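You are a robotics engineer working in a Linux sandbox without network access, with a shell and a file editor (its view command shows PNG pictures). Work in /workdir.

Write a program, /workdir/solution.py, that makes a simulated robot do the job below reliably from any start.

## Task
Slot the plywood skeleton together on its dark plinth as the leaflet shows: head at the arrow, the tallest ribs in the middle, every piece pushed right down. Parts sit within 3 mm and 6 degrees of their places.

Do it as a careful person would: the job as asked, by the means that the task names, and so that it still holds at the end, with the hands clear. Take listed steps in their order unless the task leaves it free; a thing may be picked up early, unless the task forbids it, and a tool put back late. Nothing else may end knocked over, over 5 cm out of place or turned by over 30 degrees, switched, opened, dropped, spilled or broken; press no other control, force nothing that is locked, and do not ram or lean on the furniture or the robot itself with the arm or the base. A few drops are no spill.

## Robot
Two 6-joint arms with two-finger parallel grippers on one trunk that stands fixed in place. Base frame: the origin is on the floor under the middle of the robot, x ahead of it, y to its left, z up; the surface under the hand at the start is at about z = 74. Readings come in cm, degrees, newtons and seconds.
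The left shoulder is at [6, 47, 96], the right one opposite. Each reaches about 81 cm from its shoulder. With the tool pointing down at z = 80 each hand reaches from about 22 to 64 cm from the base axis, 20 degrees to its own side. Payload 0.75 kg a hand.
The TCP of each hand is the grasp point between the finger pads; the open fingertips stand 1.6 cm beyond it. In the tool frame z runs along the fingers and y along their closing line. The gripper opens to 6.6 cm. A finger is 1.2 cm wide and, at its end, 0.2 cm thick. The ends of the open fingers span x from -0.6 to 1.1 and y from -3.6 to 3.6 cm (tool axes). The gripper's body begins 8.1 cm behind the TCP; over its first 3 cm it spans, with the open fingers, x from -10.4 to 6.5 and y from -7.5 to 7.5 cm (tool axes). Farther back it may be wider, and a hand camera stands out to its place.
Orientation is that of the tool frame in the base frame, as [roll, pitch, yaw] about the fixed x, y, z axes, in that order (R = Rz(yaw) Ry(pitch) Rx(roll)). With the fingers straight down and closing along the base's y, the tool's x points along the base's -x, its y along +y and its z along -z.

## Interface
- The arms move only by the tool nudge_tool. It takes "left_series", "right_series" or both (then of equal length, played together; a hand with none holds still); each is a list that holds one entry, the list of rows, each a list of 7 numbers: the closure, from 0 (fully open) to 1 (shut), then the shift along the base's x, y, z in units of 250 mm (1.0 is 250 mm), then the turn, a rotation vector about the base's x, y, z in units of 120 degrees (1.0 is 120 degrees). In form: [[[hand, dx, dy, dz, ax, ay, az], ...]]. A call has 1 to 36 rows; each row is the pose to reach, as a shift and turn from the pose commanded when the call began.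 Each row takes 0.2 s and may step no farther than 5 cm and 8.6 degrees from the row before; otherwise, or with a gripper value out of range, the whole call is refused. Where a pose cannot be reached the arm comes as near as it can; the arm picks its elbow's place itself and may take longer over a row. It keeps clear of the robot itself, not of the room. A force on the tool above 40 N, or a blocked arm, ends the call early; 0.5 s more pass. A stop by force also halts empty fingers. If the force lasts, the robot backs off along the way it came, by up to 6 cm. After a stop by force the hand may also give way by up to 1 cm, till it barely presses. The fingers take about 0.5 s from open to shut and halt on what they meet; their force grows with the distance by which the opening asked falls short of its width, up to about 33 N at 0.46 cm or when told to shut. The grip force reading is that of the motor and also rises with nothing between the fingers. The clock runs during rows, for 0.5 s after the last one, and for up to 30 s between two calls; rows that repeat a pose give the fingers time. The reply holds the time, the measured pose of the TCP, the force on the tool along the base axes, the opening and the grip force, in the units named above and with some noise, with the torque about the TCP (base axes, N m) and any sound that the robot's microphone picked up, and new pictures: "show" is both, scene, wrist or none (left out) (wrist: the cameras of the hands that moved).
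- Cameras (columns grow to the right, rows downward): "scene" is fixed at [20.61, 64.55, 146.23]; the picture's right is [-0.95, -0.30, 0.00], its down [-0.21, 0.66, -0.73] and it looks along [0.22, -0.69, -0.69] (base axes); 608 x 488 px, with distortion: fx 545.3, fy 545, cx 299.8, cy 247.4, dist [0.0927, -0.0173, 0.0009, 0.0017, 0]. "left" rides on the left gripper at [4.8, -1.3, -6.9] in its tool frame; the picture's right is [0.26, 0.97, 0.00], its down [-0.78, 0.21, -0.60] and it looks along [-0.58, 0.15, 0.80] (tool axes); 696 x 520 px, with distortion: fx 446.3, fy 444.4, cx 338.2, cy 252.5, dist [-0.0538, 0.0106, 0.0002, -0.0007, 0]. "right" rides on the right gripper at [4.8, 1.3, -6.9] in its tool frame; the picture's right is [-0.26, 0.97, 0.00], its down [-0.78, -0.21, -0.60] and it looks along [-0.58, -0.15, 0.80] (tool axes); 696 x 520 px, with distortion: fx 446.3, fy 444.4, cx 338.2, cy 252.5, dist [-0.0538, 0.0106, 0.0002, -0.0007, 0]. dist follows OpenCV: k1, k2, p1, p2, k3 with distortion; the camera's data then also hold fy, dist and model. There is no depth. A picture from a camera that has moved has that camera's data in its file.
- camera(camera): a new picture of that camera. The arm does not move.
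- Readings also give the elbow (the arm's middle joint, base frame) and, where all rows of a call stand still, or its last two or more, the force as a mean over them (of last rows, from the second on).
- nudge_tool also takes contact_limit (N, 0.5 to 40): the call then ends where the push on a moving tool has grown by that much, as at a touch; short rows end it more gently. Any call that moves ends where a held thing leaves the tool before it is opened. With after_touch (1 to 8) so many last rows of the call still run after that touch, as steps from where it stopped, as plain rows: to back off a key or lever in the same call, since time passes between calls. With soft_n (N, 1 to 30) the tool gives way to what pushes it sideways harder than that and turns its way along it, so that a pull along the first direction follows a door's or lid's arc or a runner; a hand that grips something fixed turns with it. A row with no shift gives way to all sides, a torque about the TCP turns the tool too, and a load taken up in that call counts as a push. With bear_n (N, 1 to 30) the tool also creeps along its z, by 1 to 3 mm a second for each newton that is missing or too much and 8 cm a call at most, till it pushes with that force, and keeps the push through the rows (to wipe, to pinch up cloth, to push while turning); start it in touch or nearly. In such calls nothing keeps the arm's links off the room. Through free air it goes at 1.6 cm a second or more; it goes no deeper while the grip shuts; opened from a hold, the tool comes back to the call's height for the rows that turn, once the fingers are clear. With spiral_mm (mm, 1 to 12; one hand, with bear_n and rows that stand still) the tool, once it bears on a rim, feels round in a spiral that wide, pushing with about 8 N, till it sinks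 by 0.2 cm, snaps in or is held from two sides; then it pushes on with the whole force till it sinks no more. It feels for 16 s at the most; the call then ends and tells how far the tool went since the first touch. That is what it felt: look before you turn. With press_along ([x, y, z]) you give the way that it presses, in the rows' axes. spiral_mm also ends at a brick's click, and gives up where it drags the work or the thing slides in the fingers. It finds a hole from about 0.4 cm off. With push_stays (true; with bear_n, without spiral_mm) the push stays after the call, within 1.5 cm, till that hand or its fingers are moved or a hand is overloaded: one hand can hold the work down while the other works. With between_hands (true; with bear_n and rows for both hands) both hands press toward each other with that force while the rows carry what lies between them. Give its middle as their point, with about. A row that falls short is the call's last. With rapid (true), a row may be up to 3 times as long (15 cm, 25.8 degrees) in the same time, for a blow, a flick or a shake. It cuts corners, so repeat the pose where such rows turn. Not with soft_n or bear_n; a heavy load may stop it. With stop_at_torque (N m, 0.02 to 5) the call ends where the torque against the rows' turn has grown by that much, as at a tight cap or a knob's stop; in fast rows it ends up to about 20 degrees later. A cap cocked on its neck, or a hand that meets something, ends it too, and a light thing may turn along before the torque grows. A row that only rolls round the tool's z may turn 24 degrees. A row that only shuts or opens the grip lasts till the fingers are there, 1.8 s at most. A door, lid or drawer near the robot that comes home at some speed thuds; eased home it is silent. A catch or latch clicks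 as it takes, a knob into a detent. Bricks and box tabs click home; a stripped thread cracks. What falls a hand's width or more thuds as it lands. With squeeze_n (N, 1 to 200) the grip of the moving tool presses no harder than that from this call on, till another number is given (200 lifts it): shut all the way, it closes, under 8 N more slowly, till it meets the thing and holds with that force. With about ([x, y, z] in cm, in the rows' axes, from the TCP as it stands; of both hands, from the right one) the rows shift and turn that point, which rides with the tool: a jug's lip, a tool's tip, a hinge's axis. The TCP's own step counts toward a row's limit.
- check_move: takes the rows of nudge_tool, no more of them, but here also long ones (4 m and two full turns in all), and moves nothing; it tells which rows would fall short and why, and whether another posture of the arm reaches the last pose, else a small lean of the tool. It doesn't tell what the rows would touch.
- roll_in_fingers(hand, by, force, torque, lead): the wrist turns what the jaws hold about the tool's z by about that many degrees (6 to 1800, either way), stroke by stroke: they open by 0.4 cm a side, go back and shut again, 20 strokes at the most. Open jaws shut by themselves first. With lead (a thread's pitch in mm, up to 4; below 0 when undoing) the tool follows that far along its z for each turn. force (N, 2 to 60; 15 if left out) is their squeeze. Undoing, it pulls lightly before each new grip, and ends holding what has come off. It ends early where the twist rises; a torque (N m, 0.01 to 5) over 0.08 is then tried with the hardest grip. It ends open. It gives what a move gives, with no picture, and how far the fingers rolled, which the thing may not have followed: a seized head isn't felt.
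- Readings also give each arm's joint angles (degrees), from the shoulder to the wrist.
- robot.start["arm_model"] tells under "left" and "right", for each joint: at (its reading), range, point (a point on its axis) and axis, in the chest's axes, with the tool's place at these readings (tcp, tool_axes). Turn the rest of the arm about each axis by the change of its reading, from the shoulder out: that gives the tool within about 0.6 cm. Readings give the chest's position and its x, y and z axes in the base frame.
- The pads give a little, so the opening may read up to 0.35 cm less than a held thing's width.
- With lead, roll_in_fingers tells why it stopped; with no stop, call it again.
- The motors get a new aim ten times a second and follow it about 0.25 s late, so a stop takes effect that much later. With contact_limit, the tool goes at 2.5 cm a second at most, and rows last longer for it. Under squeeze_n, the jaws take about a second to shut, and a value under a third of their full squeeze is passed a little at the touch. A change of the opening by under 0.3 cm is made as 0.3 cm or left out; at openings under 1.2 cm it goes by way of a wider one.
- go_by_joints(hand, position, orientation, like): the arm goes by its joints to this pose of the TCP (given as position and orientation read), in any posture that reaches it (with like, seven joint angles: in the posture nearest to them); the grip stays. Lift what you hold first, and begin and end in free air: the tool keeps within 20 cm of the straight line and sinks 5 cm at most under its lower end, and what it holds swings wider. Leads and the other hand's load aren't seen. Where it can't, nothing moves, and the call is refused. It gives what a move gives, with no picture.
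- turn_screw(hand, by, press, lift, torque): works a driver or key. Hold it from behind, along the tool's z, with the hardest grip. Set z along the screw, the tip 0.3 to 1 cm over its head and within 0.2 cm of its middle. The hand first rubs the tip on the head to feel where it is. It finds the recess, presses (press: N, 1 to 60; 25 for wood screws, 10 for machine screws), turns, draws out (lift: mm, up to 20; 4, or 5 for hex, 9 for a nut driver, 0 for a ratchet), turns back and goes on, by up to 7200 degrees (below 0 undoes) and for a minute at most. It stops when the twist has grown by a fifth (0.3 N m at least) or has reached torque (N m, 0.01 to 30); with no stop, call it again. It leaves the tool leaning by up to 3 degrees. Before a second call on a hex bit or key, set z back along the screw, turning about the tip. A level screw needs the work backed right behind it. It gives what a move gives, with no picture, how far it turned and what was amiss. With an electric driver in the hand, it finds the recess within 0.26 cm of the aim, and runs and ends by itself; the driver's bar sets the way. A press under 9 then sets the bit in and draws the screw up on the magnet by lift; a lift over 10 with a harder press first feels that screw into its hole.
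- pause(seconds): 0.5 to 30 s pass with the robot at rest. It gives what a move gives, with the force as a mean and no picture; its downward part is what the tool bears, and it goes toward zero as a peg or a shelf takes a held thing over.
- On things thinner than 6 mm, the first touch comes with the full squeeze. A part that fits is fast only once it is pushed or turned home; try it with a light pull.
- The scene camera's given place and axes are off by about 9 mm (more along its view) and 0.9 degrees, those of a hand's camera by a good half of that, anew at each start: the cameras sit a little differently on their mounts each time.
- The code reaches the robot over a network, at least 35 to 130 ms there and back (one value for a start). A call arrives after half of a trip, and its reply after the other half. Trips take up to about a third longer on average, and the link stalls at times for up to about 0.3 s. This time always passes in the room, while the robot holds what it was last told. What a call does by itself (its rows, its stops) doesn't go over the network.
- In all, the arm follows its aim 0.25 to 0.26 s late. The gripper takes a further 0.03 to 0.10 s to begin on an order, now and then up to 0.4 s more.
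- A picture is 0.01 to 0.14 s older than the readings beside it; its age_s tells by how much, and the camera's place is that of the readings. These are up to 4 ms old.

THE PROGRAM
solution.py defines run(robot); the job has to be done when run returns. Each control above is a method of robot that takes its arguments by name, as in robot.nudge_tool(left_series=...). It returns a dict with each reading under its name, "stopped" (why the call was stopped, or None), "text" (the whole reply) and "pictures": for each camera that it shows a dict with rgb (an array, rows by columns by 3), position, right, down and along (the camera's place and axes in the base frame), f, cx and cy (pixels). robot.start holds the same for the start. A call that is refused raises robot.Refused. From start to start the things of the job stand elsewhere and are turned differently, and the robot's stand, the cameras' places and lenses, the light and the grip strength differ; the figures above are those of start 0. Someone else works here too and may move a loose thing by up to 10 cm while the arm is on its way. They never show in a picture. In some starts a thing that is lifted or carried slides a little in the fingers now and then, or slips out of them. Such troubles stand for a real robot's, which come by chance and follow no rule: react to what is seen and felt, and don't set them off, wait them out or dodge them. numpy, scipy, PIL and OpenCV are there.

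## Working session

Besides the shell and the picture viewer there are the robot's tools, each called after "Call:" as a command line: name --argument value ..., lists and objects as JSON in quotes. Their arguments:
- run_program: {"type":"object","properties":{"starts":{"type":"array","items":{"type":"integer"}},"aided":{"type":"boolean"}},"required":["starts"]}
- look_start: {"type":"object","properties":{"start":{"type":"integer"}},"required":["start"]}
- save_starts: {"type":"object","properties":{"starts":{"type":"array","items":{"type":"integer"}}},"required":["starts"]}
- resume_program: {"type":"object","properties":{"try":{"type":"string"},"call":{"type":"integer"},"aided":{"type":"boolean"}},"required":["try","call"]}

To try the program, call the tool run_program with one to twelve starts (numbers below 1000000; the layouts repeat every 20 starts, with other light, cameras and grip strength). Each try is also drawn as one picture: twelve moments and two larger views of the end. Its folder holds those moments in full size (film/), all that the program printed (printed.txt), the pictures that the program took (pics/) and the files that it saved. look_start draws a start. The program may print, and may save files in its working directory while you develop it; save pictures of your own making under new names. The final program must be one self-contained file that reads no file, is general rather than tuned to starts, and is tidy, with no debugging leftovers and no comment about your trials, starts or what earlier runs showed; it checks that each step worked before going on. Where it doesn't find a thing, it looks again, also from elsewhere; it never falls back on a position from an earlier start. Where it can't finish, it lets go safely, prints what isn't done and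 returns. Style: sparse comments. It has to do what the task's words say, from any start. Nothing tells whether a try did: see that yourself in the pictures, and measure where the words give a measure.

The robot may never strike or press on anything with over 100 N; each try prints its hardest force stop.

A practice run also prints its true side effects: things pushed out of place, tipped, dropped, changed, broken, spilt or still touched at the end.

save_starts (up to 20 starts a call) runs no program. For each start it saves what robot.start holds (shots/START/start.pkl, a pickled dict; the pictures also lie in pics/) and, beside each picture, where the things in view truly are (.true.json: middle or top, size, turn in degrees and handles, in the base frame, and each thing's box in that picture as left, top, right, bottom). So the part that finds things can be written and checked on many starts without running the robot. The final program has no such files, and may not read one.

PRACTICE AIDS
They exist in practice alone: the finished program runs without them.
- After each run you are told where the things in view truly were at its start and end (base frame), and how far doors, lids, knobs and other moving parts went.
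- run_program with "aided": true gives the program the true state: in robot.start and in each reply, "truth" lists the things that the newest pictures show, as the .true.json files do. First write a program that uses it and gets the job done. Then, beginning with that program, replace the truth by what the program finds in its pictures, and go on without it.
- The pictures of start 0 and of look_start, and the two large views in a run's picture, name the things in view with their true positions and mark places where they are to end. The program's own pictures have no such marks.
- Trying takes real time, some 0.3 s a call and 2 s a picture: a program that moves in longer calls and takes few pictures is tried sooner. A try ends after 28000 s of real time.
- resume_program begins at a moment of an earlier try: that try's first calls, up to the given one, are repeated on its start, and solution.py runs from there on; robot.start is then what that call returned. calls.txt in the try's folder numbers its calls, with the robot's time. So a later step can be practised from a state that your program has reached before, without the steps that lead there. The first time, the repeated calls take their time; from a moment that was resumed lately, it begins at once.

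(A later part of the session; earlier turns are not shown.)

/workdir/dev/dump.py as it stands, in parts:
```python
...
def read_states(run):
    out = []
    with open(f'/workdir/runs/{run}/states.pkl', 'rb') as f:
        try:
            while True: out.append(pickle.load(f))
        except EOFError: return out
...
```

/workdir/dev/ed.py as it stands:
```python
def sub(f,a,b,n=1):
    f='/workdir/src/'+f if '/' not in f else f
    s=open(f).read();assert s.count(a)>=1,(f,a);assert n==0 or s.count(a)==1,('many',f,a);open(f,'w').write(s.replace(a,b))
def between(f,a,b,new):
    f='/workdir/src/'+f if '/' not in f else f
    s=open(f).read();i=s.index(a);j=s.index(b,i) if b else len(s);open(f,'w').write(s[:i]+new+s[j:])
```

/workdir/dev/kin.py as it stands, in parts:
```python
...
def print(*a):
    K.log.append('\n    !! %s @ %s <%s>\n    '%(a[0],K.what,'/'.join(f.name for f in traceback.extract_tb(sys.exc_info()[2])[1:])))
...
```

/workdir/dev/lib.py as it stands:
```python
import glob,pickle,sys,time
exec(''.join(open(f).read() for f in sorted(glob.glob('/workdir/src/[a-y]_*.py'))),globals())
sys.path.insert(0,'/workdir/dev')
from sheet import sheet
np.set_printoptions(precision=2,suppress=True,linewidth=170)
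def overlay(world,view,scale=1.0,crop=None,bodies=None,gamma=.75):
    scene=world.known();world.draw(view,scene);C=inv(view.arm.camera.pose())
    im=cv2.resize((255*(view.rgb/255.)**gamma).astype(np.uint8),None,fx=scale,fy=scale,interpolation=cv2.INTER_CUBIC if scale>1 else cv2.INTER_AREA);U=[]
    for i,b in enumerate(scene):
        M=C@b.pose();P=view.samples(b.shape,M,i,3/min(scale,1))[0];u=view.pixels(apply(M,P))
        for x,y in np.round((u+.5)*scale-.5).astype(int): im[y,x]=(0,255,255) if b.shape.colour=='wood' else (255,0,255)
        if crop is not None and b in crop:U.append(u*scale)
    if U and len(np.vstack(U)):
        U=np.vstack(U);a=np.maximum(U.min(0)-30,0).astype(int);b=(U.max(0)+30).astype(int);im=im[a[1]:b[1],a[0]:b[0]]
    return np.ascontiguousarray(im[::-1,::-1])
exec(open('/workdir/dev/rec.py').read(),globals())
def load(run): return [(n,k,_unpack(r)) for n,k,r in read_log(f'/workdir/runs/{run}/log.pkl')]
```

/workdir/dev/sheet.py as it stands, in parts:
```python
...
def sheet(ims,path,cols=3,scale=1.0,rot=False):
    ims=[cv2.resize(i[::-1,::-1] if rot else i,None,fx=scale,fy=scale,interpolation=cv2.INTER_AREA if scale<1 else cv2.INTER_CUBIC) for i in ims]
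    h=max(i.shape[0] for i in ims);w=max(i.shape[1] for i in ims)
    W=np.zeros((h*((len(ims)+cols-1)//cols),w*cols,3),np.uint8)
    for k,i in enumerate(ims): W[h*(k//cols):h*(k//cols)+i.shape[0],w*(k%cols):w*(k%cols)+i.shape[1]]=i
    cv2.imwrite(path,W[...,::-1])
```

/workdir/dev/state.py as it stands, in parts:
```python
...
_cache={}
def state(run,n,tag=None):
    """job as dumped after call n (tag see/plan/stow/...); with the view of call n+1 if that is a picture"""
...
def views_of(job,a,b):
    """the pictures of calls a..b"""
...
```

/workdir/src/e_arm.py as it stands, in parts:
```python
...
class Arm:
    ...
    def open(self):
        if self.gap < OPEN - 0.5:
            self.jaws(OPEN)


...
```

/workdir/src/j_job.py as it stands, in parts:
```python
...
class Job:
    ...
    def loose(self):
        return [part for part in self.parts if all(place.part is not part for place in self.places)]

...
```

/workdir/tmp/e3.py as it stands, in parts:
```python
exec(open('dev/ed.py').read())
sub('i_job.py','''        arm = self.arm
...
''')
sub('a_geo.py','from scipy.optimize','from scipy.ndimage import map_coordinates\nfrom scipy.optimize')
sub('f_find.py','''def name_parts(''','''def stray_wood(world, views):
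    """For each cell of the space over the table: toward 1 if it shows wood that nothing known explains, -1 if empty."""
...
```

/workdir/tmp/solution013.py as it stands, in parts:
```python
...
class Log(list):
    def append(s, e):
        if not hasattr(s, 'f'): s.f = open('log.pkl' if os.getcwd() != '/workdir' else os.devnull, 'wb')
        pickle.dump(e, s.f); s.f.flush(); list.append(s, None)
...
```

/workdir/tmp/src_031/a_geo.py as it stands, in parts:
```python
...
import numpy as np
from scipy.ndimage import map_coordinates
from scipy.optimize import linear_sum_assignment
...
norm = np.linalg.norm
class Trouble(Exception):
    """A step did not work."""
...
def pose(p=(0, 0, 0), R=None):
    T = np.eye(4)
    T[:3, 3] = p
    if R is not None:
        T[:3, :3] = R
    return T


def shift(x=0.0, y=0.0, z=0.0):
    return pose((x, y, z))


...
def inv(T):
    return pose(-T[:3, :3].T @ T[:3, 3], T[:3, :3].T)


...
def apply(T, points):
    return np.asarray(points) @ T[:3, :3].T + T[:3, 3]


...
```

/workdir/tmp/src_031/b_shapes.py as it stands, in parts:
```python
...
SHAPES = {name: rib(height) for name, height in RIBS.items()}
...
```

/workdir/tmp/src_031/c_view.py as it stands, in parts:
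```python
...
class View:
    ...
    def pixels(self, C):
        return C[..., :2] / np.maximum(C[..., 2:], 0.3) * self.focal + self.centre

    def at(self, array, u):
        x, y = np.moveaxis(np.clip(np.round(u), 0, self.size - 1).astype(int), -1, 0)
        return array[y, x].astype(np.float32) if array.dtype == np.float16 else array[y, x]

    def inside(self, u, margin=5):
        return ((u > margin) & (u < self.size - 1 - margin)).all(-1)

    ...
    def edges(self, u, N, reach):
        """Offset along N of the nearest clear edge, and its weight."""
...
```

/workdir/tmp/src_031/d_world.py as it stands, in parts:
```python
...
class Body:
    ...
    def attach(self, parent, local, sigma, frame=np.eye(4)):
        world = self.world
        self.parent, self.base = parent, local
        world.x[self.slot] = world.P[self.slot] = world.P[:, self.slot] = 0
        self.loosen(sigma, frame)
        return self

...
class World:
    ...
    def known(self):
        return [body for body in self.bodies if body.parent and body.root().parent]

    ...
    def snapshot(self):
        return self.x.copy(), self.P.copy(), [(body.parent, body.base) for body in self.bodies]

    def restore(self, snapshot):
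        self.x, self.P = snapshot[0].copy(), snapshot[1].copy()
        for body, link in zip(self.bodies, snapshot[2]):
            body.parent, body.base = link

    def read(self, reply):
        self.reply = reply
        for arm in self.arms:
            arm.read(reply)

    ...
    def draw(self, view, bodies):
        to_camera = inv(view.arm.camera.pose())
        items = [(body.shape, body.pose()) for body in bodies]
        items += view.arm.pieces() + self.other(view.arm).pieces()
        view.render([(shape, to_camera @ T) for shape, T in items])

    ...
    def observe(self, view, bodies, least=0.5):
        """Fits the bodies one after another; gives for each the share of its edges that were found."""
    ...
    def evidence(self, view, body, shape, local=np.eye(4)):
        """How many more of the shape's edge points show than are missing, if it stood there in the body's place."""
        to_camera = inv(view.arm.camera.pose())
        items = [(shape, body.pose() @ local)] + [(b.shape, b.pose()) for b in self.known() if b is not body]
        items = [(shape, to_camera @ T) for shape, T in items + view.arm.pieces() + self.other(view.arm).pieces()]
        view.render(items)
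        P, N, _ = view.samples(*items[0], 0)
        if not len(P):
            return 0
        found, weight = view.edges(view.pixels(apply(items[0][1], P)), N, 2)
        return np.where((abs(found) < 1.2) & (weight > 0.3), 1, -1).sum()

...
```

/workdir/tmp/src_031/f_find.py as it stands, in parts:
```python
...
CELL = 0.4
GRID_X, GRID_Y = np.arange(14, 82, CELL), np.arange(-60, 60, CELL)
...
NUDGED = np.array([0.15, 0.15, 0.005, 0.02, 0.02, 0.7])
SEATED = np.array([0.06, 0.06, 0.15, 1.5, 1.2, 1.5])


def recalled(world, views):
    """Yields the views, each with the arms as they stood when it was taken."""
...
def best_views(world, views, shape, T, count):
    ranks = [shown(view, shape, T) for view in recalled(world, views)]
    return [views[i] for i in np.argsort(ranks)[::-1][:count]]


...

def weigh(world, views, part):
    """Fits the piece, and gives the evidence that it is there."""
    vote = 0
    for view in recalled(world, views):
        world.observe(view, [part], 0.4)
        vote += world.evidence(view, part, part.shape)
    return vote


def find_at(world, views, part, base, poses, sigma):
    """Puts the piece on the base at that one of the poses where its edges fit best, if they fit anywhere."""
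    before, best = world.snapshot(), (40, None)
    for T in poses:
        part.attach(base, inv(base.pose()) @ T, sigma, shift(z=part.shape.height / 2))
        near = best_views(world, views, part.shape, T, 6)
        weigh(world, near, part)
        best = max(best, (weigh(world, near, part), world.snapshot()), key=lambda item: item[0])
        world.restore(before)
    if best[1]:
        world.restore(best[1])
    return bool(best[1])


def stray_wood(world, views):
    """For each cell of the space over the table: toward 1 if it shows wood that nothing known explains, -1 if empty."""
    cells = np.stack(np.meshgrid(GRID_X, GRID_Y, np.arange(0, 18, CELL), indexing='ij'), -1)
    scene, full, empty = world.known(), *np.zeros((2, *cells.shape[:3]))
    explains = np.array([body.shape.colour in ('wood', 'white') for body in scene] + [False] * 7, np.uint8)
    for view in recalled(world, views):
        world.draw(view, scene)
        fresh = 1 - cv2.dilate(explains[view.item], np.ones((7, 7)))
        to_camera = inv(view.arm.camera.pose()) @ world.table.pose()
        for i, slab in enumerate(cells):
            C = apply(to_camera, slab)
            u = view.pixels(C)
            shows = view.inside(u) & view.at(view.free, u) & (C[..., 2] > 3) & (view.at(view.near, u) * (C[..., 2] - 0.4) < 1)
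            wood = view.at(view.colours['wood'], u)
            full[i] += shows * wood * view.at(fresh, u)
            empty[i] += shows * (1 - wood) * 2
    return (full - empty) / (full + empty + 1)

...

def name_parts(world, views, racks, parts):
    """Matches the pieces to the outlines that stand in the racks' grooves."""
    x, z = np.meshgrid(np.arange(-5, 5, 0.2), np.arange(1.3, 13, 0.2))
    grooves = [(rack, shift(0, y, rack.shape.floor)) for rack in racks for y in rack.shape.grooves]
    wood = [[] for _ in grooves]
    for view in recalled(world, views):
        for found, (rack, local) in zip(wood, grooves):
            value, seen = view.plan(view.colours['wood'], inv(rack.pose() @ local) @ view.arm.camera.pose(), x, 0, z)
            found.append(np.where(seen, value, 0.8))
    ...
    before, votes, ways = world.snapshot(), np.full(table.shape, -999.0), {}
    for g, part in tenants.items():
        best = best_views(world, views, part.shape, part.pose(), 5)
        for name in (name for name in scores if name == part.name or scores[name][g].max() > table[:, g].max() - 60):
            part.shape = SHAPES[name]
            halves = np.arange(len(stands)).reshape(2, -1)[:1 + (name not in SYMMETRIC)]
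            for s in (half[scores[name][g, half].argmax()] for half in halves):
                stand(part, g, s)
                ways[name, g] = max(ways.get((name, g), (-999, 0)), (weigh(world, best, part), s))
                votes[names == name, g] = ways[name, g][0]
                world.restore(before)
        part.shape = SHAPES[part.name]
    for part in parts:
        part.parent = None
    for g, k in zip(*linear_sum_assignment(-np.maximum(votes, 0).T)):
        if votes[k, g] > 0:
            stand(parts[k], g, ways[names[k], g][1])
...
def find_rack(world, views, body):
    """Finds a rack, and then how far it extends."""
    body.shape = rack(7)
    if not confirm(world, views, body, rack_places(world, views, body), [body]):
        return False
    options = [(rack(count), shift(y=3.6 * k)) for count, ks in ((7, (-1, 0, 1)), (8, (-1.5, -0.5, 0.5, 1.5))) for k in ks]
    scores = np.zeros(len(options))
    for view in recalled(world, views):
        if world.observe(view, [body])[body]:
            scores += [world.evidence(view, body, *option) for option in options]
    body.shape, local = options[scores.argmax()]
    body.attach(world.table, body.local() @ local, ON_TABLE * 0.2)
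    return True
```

```bash
cd /workdir && cat > tmp/e1.py <<'EOF'
exec(open('dev/ed.py').read())
between('f_find.py','def weigh(','def name_parts(','''def weigh(world, views, part):
    """Fits the piece; gives how many of its edge points show and how many are missing."""
    counts = np.zeros(2)
    for view in recalled(world, views):
        world.observe(view, [part], 0.4)
        counts += world.evidence(view, part, part.shape)
    return counts


def find_at(world, views, part, base, poses, sigma):
    """Puts the piece on the base at that one of the poses where its edges fit best, if they fit anywhere."""
    before, best = world.snapshot(), (25, None)
    for T in poses:
        part.attach(base, inv(base.pose()) @ T, sigma, shift(z=part.shape.height / 2))
        near = best_views(world, views, part.shape, T, 6)
        if weigh(world, near, part) @ (1, -0.5) > 0:
            best = max(best, (weigh(world, near, part) @ (1, -2), world.snapshot()), key=lambda item: item[0])
        world.restore(before)
    if best[1]:
        world.restore(best[1])
    return bool(best[1])


def stray_wood(world, views):
    """For each cell of the space over the table: toward 1 if it shows wood that nothing known explains, -1 if empty."""
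    cells = np.stack(np.meshgrid(GRID_X, GRID_Y, np.arange(0, 18, CELL), indexing='ij'), -1)
    scene, full, empty = world.known(), *np.zeros((2, *cells.shape[:3]))
    explains = np.array([body.shape.colour in ('wood', 'white') for body in scene] + [False] * 7, np.uint8)
    for view in recalled(world, views):
        world.draw(view, scene)
        fresh = 1 - cv2.dilate(explains[view.item], np.ones((7, 7)))
        to_camera = inv(view.arm.camera.pose()) @ world.table.pose()
        for i, slab in enumerate(cells):
            C = apply(to_camera, slab)
            u = view.pixels(C)
            shows = view.inside(u) & view.at(view.free, u) & (C[..., 2] > 3)
            shows &= view.at(view.near, u) * (C[..., 2] - 0.4) < 1
            wood = view.at(view.colours['wood'], u)
            full[i] += shows * wood * view.at(fresh, u)
            empty[i] += shows * (1 - wood) * 2
    return (full - empty) / (full + empty + 1)


def stray_poses(wood, shape):
    """The poses at which the piece fills such cells best and has none round it."""
    random, corner, outline = np.random.default_rng(0), np.array([GRID_X[0], GRID_Y[0], 0]), np.float32(shape.outline)
    spots = random.uniform(outline.min(0) - 1.5, outline.max(0) + 1.5, (3000, 2))
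    depth = np.array([cv2.pointPolygonTest(outline, tuple(spot), True) for spot in spots])
    inner, outer = (np.insert(spots[chosen][:70], 1, 0, 1) for chosen in (depth > 0.1, abs(depth + 0.9) < 0.4))
    outer[::3] = inner[::3] + (0, 1.6, 0) * random.choice((1, -1), (24, 1))
    middle, cells = inner.mean(0), np.argwhere(wood > 0.3)
    spots = np.r_[inner, outer] - middle
    if not len(cells):
        return []

    def score(R, t):
        P = spots @ np.swapaxes(R, -1, -2) + t[..., None, :]
        values = map_coordinates(wood, np.moveaxis(P - corner, -1, 0) / CELL, order=1, cval=-1)
        return values[..., :70].mean(-1) - np.maximum(values[..., 70:], -0.2).mean(-1)

    def best(R, t, count, alike):
        chosen, order = [], np.argsort(-score(R, t))
        while len(order) and len(chosen) < count:
            chosen.append(i := order[0])
            order = order[(norm(t[order] - t[i], axis=1) > 3) | (norm(R[order] - R[i], axis=(1, 2)) > alike)]
        return R[chosen], t[chosen]

    # Cells in thin clusters are drawn more often, and most pieces are tried lying flat.
    odds = 1 / (uniform_filter(np.float32(wood > 0.3), 9)[tuple(cells.T)] + 0.02) ** 2
    angles = random.uniform(-180, 180, (40000, 3))
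    angles[:25000, 1] = 90 * np.sign(angles[:25000, 1])
    R = Rotation.from_euler('yxz', angles, True).as_matrix()
    t = random.choice(cells, len(R), p=odds / odds.sum()) * CELL + corner
    R, t = best(R, t - np.einsum('nij,nj->ni', R, random.choice(spots[:70], len(R))), 80, 0.9)
    for width in np.geomspace(0.5, 0.04, 16):
        steps = random.standard_normal((2, len(R), 80, 3)) * width * (np.arange(80) > 0)[:, None]
        turns = Rotation.from_rotvec(steps[0].reshape(-1, 3) / spots.std() / 3).as_matrix().reshape(-1, 80, 3, 3)
        R, t = turns @ R[:, None], t[:, None] + steps[1]
        chosen = range(len(R)), score(R, t).argmax(1)
        R, t = R[chosen], t[chosen]
    return [pose(p, M) @ pose(-middle) for M, p in zip(*best(R, t, 12, 0.4))]


def find_strays(world, views, parts):
    """Looks all over the table for pieces that have fallen."""
    for part in parts:
        poses = [world.table.pose() @ T for T in stray_poses(stray_wood(world, views), part.shape)]
        if not find_at(world, views, part, world.table, poses, FALLEN):
            raise Trouble(f'the {part.name} was not found')


''')
sub('f_find.py',"SEATED = np.array([0.06, 0.06, 0.15, 1.5, 1.2, 1.5])\n","SEATED = np.array([0.06, 0.06, 0.15, 1.5, 1.2, 1.5])\nFALLEN = np.array([0.25, 0.3, 0.25, 5, 4, 5])\n")
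sub('f_find.py',"(weigh(world, best, part), s))","(weigh(world, best, part) @ (1, -1), s))")
sub('f_find.py',"scores += [world.evidence(view, body, *option) for option in options]","scores += [world.evidence(view, body, *option) @ (1, -1) for option in options]")
sub('a_geo.py',"import map_coordinates","import map_coordinates, uniform_filter")
sub('d_world.py','''"""How many more of the shape's edge points show than are missing, if it stood there in the body's place."""''','''"""How many of the shape's edge points show and how many are missing, if it stood there in the body's place."""''')
sub('d_world.py','''            return 0
        found, weight = view.edges(view.pixels(apply(items[0][1], P)), N, 2)
        return np.where((abs(found) < 1.2) & (weight > 0.3), 1, -1).sum()''','''            return np.zeros(2)
        found, weight = view.edges(view.pixels(apply(items[0][1], P)), N, 2)
        return np.bincount((abs(found) > 1.2) | (weight < 0.3), minlength=2)''')
EOF
python tmp/e1.py; cat > dev/strays.py <<'EOF'
exec(open('/workdir/dev/state.py').read())
ims=[]
_w=weigh
def weigh(w,v,p):
    r=_w(w,v,p)
    if VERB: T=p.pose();print('      ',apply(T,(0,0,p.shape.height/2)),T[:3,1],T[:3,2],r)
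    return r
for arg in sys.argv[1:]:
    run,n=arg.split(':');n=int(n);VERB=0
    S=read_states(run);nm=[s['n'] for s in S if s['tag']=='name' and s['n']>n][0];st=[s['n'] for s in S if s['tag']=='stock' and s['n']<nm][-1]
    job,_=state(run,nm,'name');w=job.world;views=views_of(job,st+1,nm)
    racked=[p for p in job.loose() if not p.parent and p is not job.spine]
    name_parts(w,views,job.racks,racked)
    for part in job.loose():
        if part.parent: continue
        t0=time.time();VERB=int(os.environ.get('V',0));mid=np.array([0,0,part.shape.height/2])
        try: find_strays(w,views,[part]);ok=True
        except Trouble: ok=False
        print(run,part.name,len(views),'found',ok,'%.1fs'%(time.time()-t0));VERB=0
        if ok:
            T=part.pose();bv=best_views(w,views,part.shape,T,6);print('  =>',apply(T,mid),T[:3,1],T[:3,2],'vote',weigh(w,bv,part))
            for v in recalled(w,bv[:3]):
                im=overlay(w,v);u=v.size-1-v.pixels(apply(inv(v.arm.camera.pose())@T,mid));x,y=np.clip(u-150,0,v.size-300).astype(int);ims.append(im[y:y+300,x:x+300])
    _cache.clear()
sheet(ims,'/workdir/tmp/a.png',6,.8)
EOF
V=1 python dev/strays.py 032_start83:102 030_start71:257 030_start70:230 025_start61:678 023_start20:633 024_start28:630 031_start79:660
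```

```text
       [52.76  9.77 74.3 ] [-0.03  0.    1.  ] [-0.97  0.24 -0.03] [803.  98.]
       [52.77  9.76 74.3 ] [-0.03  0.    1.  ] [-0.97  0.24 -0.03] [842.  79.]
       [52.55  5.76 74.29] [-0.17  0.02 -0.98] [ 0.98 -0.07 -0.17] [212. 914.]
       [52.34 11.92 74.44] [-0.1   0.01 -0.99] [-0.99  0.08  0.1 ] [256. 788.]
       [53.13  9.79 74.3 ] [-0.12  0.02 -0.99] [ 0.99 -0.1  -0.12] [203. 816.]
       [43.87 49.39 80.78] [-0.84  0.51 -0.2 ] [0.08 0.48 0.87] [ 84. 247.]
       [48.19 51.41 77.81] [0.03 0.36 0.93] [ 1.    0.02 -0.04] [ 92. 352.]
       [47.2  49.17 78.74] [-0.03 -0.36 -0.93] [-1.   -0.07  0.06] [ 91. 388.]
       [44.31 57.44 87.15] [ 0.18 -0.02  0.98] [-0.07 -1.   -0.01] [14. 35.]
       [52.72 43.48 91.51] [-0.01 -0.07  1.  ] [-0.15 -0.99 -0.07] [11. 35.]
       [62.57 57.39 84.74] [0.08 0.   1.  ] [-0.06 -1.    0.01] [ 5. 19.]
       [61.92 57.16 84.94] [-0.08  0.1  -0.99] [ 0.04 -0.99 -0.11] [ 2. 16.]
       [66.28 56.95 84.93] [ 0.02 -0.06  1.  ] [0.21 0.98 0.06] [ 6. 14.]
032_start83 backbone 18 found True 12.9s
  => [52.77  9.76 74.3 ] [-0.03  0.    1.  ] [-0.97  0.24 -0.03] vote [891.  82.]
       [ 40.12 -14.37  75.58] [-0.3   0.04 -0.95] [-0.43  0.88  0.18] [494.  23.]
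       [ 40.12 -14.37  75.6 ] [-0.3   0.04 -0.95] [-0.43  0.88  0.18] [498.  22.]
       [ 40.1  -14.38  75.64] [ 0.3  -0.04  0.95] [-0.43  0.88  0.18] [531.  13.]
       [ 40.09 -14.39  75.63] [ 0.3  -0.04  0.95] [-0.43  0.88  0.18] [515.  19.]
       [33.19 47.41 74.46] [ 0.13 -0.11  0.99] [-0.25 -0.96 -0.07] [ 37. 123.]
       [35.22 45.58 75.4 ] [-0.5   0.04 -0.86] [ 0.26  0.96 -0.1 ] [ 41. 136.]
       [35.03 45.13 75.1 ] [ 0.15 -0.06  0.99] [ 0.35 -0.93 -0.11] [ 34. 168.]
       [35.05 47.37 74.85] [ 0.37 -0.03  0.93] [ 0.29  0.95 -0.09] [ 24. 148.]
       [ 40.51 -15.49  75.53] [-0.25  0.01 -0.97] [-0.31 -0.95  0.07] [138. 301.]
       [33.24 46.06 75.25] [-0.03 -0.26 -0.97] [-0.34 -0.91  0.25] [ 23. 103.]
       [55.32 43.1  74.9 ] [ 0.03 -0.22  0.97] [ 0.26 -0.94 -0.22] [58. 86.]
       [55.35 43.03 74.92] [ 0.04 -0.23  0.97] [ 0.26 -0.94 -0.23] [61. 95.]
       [53.71 46.89 73.93] [ 0.15 -0.05  0.99] [-0.28 -0.96 -0.  ] [20. 35.]
       [53.75 46.95 74.05] [ 0.16 -0.04  0.99] [-0.27 -0.96  0.01] [15. 45.]
       [ 40.71 -15.5   75.69] [ 0.44 -0.12  0.89] [ 0.89 -0.1  -0.45] [133. 341.]
       [52.9  46.67 76.03] [0.88 0.31 0.36] [-0.2   0.93 -0.3 ] [20. 55.]
030_start71 short rib 17 found True 13.3s
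  => [ 40.09 -14.39  75.63] [ 0.3  -0.04  0.95] [-0.43  0.88  0.18] vote [493.  25.]
       [52.87 41.89 74.61] [ 0.12 -0.04  0.99] [-0.24 -0.97 -0.01] [ 98. 208.]
       [52.51 41.79 75.07] [-0.02  0.04  1.  ] [-0.28  0.96 -0.04] [109. 270.]
       [32.18 45.46 74.88] [0.21 0.18 0.96] [-0.29  0.95 -0.12] [ 41. 193.]
       [33.98 45.42 75.29] [-0.02  0.22  0.97] [ 0.23 -0.95  0.22] [ 43. 161.]
       [52.51 41.68 76.3 ] [ 0.26 -0.43  0.87] [-0.24  0.84  0.49] [141. 254.]
       [52.59 41.66 76.35] [ 0.25 -0.42  0.87] [-0.25  0.84  0.48] [139. 276.]
       [32.26 45.58 74.92] [-0.08  0.08  0.99] [-0.18 -0.98  0.06] [ 38. 125.]
       [34.15 45.5  74.91] [0.04 0.06 1.  ] [ 0.17  0.98 -0.07] [ 42. 175.]
       [34.02 45.68 75.21] [-0.01 -0.11 -0.99] [ 0.26 -0.96  0.1 ] [ 46. 174.]
       [32.19 44.23 75.54] [ 0.08 -0.05 -1.  ] [-0.18 -0.98  0.03] [ 29. 157.]
       [51.26 45.8  75.7 ] [ 1.    0.01 -0.02] [ 0.01 -1.   -0.01] [ 80. 140.]
       [51.46 45.66 75.83] [ 1.    0.   -0.01] [ 0.   -1.    0.02] [ 89. 124.]
       [51.5  40.97 75.57] [0.93 0.15 0.33] [-0.08  0.97 -0.21] [109. 231.]
       [53.96 41.66 75.32] [0.2  0.33 0.92] [ 0.14  0.92 -0.36] [ 80. 237.]
030_start70 tallest rib 17 found False 13.5s
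       [ 51.21 -25.66  76.  ] [ 0.43 -0.9   0.01] [-0.01  0.    1.  ] [121.  11.]
       [ 51.2  -25.65  76.01] [ 0.43 -0.9   0.01] [-0.01  0.    1.  ] [121.   8.]
       [ 51.15 -25.73  76.08] [-0.44  0.9   0.02] [-0.23 -0.09 -0.97] [64. 65.]
       [ 51.14 -25.72  76.08] [-0.44  0.9   0.02] [-0.23 -0.09 -0.97] [78. 59.]
       [ 53.21 -24.8   75.97] [-0.58  0.8  -0.16] [0.08 0.26 0.96] [60. 69.]
       [ 53.25 -24.77  75.95] [-0.59  0.79 -0.16] [0.08 0.26 0.96] [67. 57.]
       [27.85 53.88 74.49] [-0.21  0.04 -0.98] [-0.9   0.39  0.21] [35. 74.]
       [30.65 47.48 76.02] [-0.85 -0.05 -0.52] [ 0.52 -0.21 -0.83] [42. 62.]
       [30.65 47.5  76.05] [-0.85 -0.05 -0.52] [ 0.52 -0.19 -0.83] [45. 60.]
       [29.6  50.35 74.61] [-0.01 -0.36  0.93] [-0.26 -0.9  -0.35] [39. 80.]
       [27.75 49.34 75.03] [ 0.33 -0.4   0.85] [-0.74  0.45  0.5 ] [ 27. 109.]
       [29.28 51.79 74.98] [ 0.24 -0.38  0.89] [ 0.69 -0.58 -0.43] [ 25. 102.]
       [28.04 50.46 75.78] [ 0.3  -0.62 -0.72] [ 0.57 -0.49  0.66] [26. 63.]
       [47.19 42.66 75.6 ] [ 0.93  0.37 -0.03] [ 0.37 -0.92 -0.16] [ 59. 121.]
       [27.73 53.74 74.72] [-0.01 -0.01  1.  ] [-0.13  0.99  0.01] [35. 70.]
       [27.43 51.29 74.6 ] [ 0.28 -0.06  0.96] [-0.96  0.02  0.28] [23. 84.]
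025_start61 skull half 17 found True 12.6s
  => [ 51.2  -25.65  76.01] [ 0.43 -0.9   0.01] [-0.01  0.    1.  ] vote [119.   8.]
       [48.09 15.59 76.13] [-0.99  0.06  0.09] [ 0.08 -0.15  0.99] [159. 226.]
       [48.09 15.62 76.19] [-0.99  0.06  0.09] [ 0.08 -0.15  0.99] [168. 223.]
       [32.9  53.64 74.49] [-0.05  0.19 -0.98] [-0.02 -0.98 -0.19] [ 50. 110.]
       [34.7  53.62 74.52] [-0.02  0.22 -0.98] [0.06 0.97 0.22] [ 49. 109.]
       [32.89 52.93 74.54] [ 0.1  -0.21  0.97] [-0.5   0.84  0.23] [ 30. 128.]
       [48.13 13.51 75.88] [ 0.97 -0.14  0.19] [-0.21 -0.12  0.97] [157. 219.]
       [48.08 13.49 75.94] [ 0.97 -0.14  0.19] [-0.21 -0.12  0.97] [158. 215.]
       [35.59 47.55 76.01] [-0.79  0.35 -0.5 ] [-0.12  0.73  0.68] [ 32. 118.]
       [34.57 53.58 74.55] [ 0.06 -0.18  0.98] [ 0.19 -0.96 -0.19] [ 41. 111.]
       [35.12 46.9  74.91] [-0.29  0.08  0.95] [-0.94 -0.2  -0.27] [ 32. 128.]
       [34.5  53.38 74.79] [-0.38  0.03  0.92] [0.88 0.32 0.35] [ 22. 106.]
       [32.53 51.55 74.58] [ 0.25 -0.14  0.96] [-0.92  0.28  0.28] [ 39. 118.]
       [33.06 51.63 74.97] [ 0.15  0.39 -0.91] [-0.62 -0.68 -0.39] [ 28. 114.]
       [34.38 51.59 75.57] [ 0.15 -0.12 -0.98] [ 0.6  0.8 -0. ] [ 33. 117.]
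023_start20 skull half 18 found False 12.5s
       [28.91 59.18 77.04] [-0.04  0.78  0.62] [-0.84  0.31 -0.44] [42. 50.]
       [28.95 59.18 77.07] [-0.04  0.78  0.62] [-0.84  0.31 -0.44] [24. 53.]
       [29.77 59.2  77.05] [ 0.04 -0.78 -0.62] [ 0.77  0.42 -0.48] [35. 54.]
       [29.77 59.23 77.03] [ 0.04 -0.78 -0.62] [ 0.77  0.42 -0.48] [26. 55.]
       [48.39 58.52 74.89] [ 0.28 -0.28  0.92] [-0.68  0.61  0.4 ] [25. 53.]
       [50.23 57.58 74.58] [-0.23  0.    0.97] [ 0.41 -0.9   0.1 ] [23. 57.]
       [29.99 58.99 77.33] [ 0.21 -0.68 -0.7 ] [ 0.81  0.53 -0.27] [16. 65.]
       [48.32 57.88 74.2 ] [0.1  0.19 0.98] [-0.33  0.93 -0.15] [27. 37.]
       [48.31 57.88 74.18] [0.1  0.2  0.98] [-0.32  0.93 -0.16] [23. 36.]
       [48.4  57.12 74.57] [0.14 0.21 0.97] [-0.59  0.8  -0.09] [20. 36.]
       [48.4  57.12 74.57] [0.14 0.21 0.97] [-0.59  0.8  -0.09] [20. 36.]
       [51.13 57.64 76.17] [-1.   -0.07 -0.06] [ 0.05  0.03 -1.  ] [26. 64.]
       [51.06 56.93 76.55] [-0.98  0.13 -0.13] [ 0.09 -0.24 -0.97] [26. 48.]
       [51.06 56.93 76.55] [-0.98  0.13 -0.13] [ 0.09 -0.24 -0.97] [26. 48.]
       [49.44 57.81 74.57] [ 0.01 -0.28  0.96] [-0.93 -0.37 -0.1 ] [25. 49.]
       [49.44 57.81 74.57] [ 0.01 -0.28  0.96] [-0.93 -0.37 -0.1 ] [25. 49.]
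       [29.07 58.39 78.05] [-0.04  0.78  0.63] [-0.01 -0.63  0.78] [24. 49.]
       [30.13 58.73 77.59] [-0.05  0.63  0.77] [ 0.86  0.42 -0.29] [20. 62.]
024_start28 tail bone 17 found False 13.7s
       [41.55  7.88 83.14] [0.95 0.27 0.12] [-0.3   0.86  0.41] [128. 205.]
       [41.55  7.88 83.14] [0.95 0.27 0.12] [-0.3   0.86  0.41] [136. 194.]
       [27.61 49.85 74.86] [ 0.01 -0.53 -0.85] [-0.11 -0.84  0.53] [26. 61.]
       [40.72  8.25 83.26] [0.84 0.46 0.29] [ 0.53 -0.55 -0.65] [103. 214.]
       [27.73 48.44 74.7 ] [ 0.09 -0.38  0.92] [ 0.2  -0.9  -0.39] [18. 92.]
       [27.53 50.04 74.7 ] [-0.  -0.6 -0.8] [-0.12  0.79 -0.6 ] [27. 64.]
       [41.22  8.44 83.31] [0.72 0.63 0.3 ] [ 0.7  -0.68 -0.25] [ 85. 214.]
       [27.79 49.79 74.48] [-0.02 -0.26  0.96] [0.04 0.96 0.26] [15. 96.]
       [41.03  8.66 83.33] [-0.98 -0.19 -0.11] [ 0.21 -0.95 -0.22] [136. 139.]
       [41.03  8.71 83.36] [-0.98 -0.19 -0.11] [ 0.21 -0.95 -0.22] [118. 165.]
       [27.49 49.95 74.93] [-0.02  0.45  0.89] [-0.1   0.89 -0.45] [27. 68.]
       [29.36 44.45 75.48] [-0.63  0.25 -0.73] [ 0.71  0.55 -0.43] [ 26. 102.]
       [40.96  8.36 82.3 ] [ 1.    0.   -0.02] [-0.01  0.85 -0.53] [ 78. 130.]
       [40.95  8.33 82.18] [ 1.   -0.   -0.02] [-0.01  0.85 -0.52] [ 79. 126.]
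       [28.07 42.19 74.8 ] [-0.19  0.18  0.97] [-0.32 -0.94  0.11] [ 46. 123.]
031_start79 neck crosspiece 17 found False 14.3s
       [41.44  8.03 83.65] [-0.94 -0.31 -0.1 ] [ 0.33 -0.92 -0.22] [184. 198.]
       [41.44  8.01 83.66] [-0.94 -0.31 -0.1 ] [ 0.33 -0.92 -0.22] [173. 202.]
       [41.03  8.64 81.66] [-0.99 -0.13  0.02] [-0.13  0.98  0.18] [195. 149.]
       [41.02  8.69 81.56] [-0.99 -0.14  0.02] [-0.13  0.97  0.19] [190. 150.]
       [26.7  46.61 74.88] [ 0.24 -0.43  0.87] [-0.51  0.7   0.49] [26. 89.]
       [28.78 41.98 76.29] [-0.93  0.26 -0.25] [ 0.08 -0.53 -0.84] [19. 88.]
       [27.   49.26 74.43] [ 0.07  0.23 -0.97] [-0.53 -0.82 -0.23] [18. 95.]
       [28.25 49.82 74.96] [-0.02  0.48  0.88] [ 0.16 -0.87  0.48] [42. 75.]
       [28.24 49.81 74.98] [-0.02  0.48  0.88] [ 0.16 -0.87  0.48] [34. 98.]
       [29.75 42.54 75.75] [-0.89 -0.04 -0.45] [-0.27  0.86  0.44] [41. 94.]
       [26.59 48.83 74.19] [ 0.05 -0.12  0.99] [-0.57  0.81  0.13] [ 27. 118.]
       [28.55 48.64 74.48] [-0.05  0.3  -0.95] [0.07 0.95 0.3 ] [ 33. 110.]
       [26.21 47.08 74.67] [ 0.34 -0.27  0.9 ] [-0.71  0.55  0.43] [ 25. 103.]
       [29.14 42.7  74.  ] [0.02 0.27 0.96] [ 0.55 -0.81  0.22] [ 47. 121.]
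       [28.67 47.28 75.81] [-0.34 -0.4  -0.85] [ 0.94 -0.21 -0.28] [17. 80.]
031_start79 skull half 17 found False 13.7s
```

View /workdir/tmp/a.png

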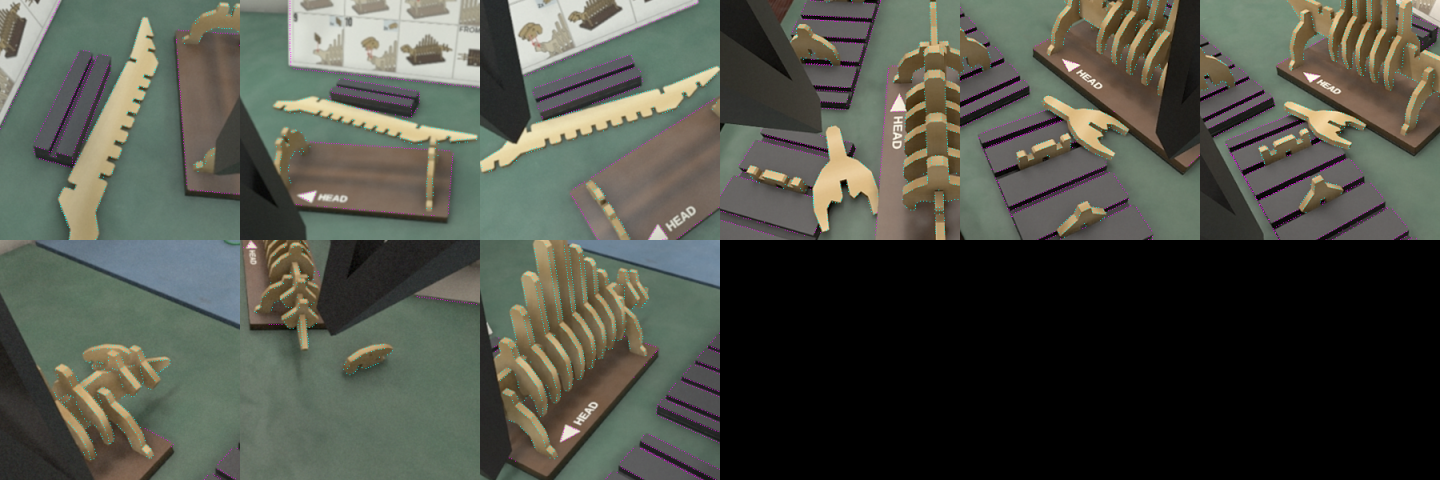

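```bash
cd /workdir && for r in 025_start61 023_start20 024_start28 030_start70 023_start21; do echo $r; grep -v "not found" runs/$r/printed.txt | cut -c1-170 | head -6; ls runs/$r | tr '\n' ' '; echo; done; cat > tmp/sv.py <<'EOF'
exec(open('/workdir/dev/state.py').read())
ims=[]
for arg in sys.argv[1:]:
    run,n,*p=arg.split(':');n=int(n);p=np.array(p,float)
    S=read_states(run);nm=[s['n'] for s in S if s['tag']=='name' and s['n']>n][0];st=[s['n'] for s in S if s['tag']=='stock' and s['n']<nm][-1]
    job,_=state(run,nm,'name');w=job.world;views=views_of(job,st+1,nm)
    name_parts(w,views,job.racks,[p for p in job.loose() if not p.parent and p is not job.spine])
    for v in recalled(w,best_views(w,views,SHAPES['short rib'],pose(p),6)):
        im=overlay(w,v);u=v.size-1-v.pixels(apply(inv(v.arm.camera.pose()),p));x,y=np.clip(u-150,0,v.size-300).astype(int);ims.append(im[y:y+300,x:x+300])
    _cache.clear()
sheet(ims,'/workdir/tmp/b.png',6,.85)
EOF
python tmp/sv.py 030_start70:230:49:-4.4:82 023_start20:633:48:15:75 024_start28:630:42:-5:75 025_start61:678:51:-25:75
```

```text
025_start61
660 Trouble: the skull half does not go in.
661 Trouble while putting back: the right arm finds no room there.
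674 Trouble while putting back: the right arm finds no room there.
675 Trouble while putting back: the right arm finds no room there.
678 Trouble: no arm can bring the skull half to its place.
982 Not done: the skull half is not in its place.
calls.txt film film.png log.pkl pics printed.txt see solution.py states.pkl trace.txt 
023_start20
633 Trouble: the skull half does not sit in its place.
993 Not done: the skull half is not in its place; the skull half is not in its place.
real 3032 cpu 311 p2 p2 b1 A1 A1 B3 B1 C3 C1 D1 D1 t1 t1 t1 n1 s3
calls.txt film film.png log.pkl pics printed.txt see solution.py states.pkl trace.txt 
024_start28
344 Trouble: the shortest rib or its place does not show where it should.
522 Trouble: the right arm was stopped: out of reach.
606 Trouble: the right arm was stopped: out of reach.
627 Trouble while putting back: the right camera finds no place to look from.
902 Not done: the tail bone is not in its place; the neck crosspiece is not in its place; the skull half is not in its place; the skull half is not in its place.
real 1555 cpu 234 p1 p1 b1 A1 A1 B2 B1 C1 C1 D1 D1 D1 D1 D1 t1 t0 t1 t1 t1
calls.txt film film.png log.pkl pics printed.txt see solution.py states.pkl trace.txt 
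030_start70
210 Trouble: the tall rib cannot be held over its place with this grip.
570 Not done: the tallest rib is not in its place; the tall rib is not in its place; the short rib is not in its place; the short rib is not in its place; the shortest ri
real 1158 cpu 270 p1 p1 b1 A1 A1 B1 B1 B1
calls.txt film film.png log.pkl pics printed.txt see solution.py states.pkl trace.txt 
023_start21
525 Trouble: the right arm was stopped: stopped in row 1 (right hand): the held thing left the tool; the commanded pose is now the measured one.
526 Trouble while putting back: the neck crosspiece slipped out of the fingers.
526 Trouble: the right arm finds no free way.
527 Trouble: the right arm finds no free way.
527 Trouble: the right arm finds no free way.
527 Trouble: the right arm finds no free way.
calls.txt film film.png log.pkl pics printed.txt see solution.py states.pkl trace.txt 
```

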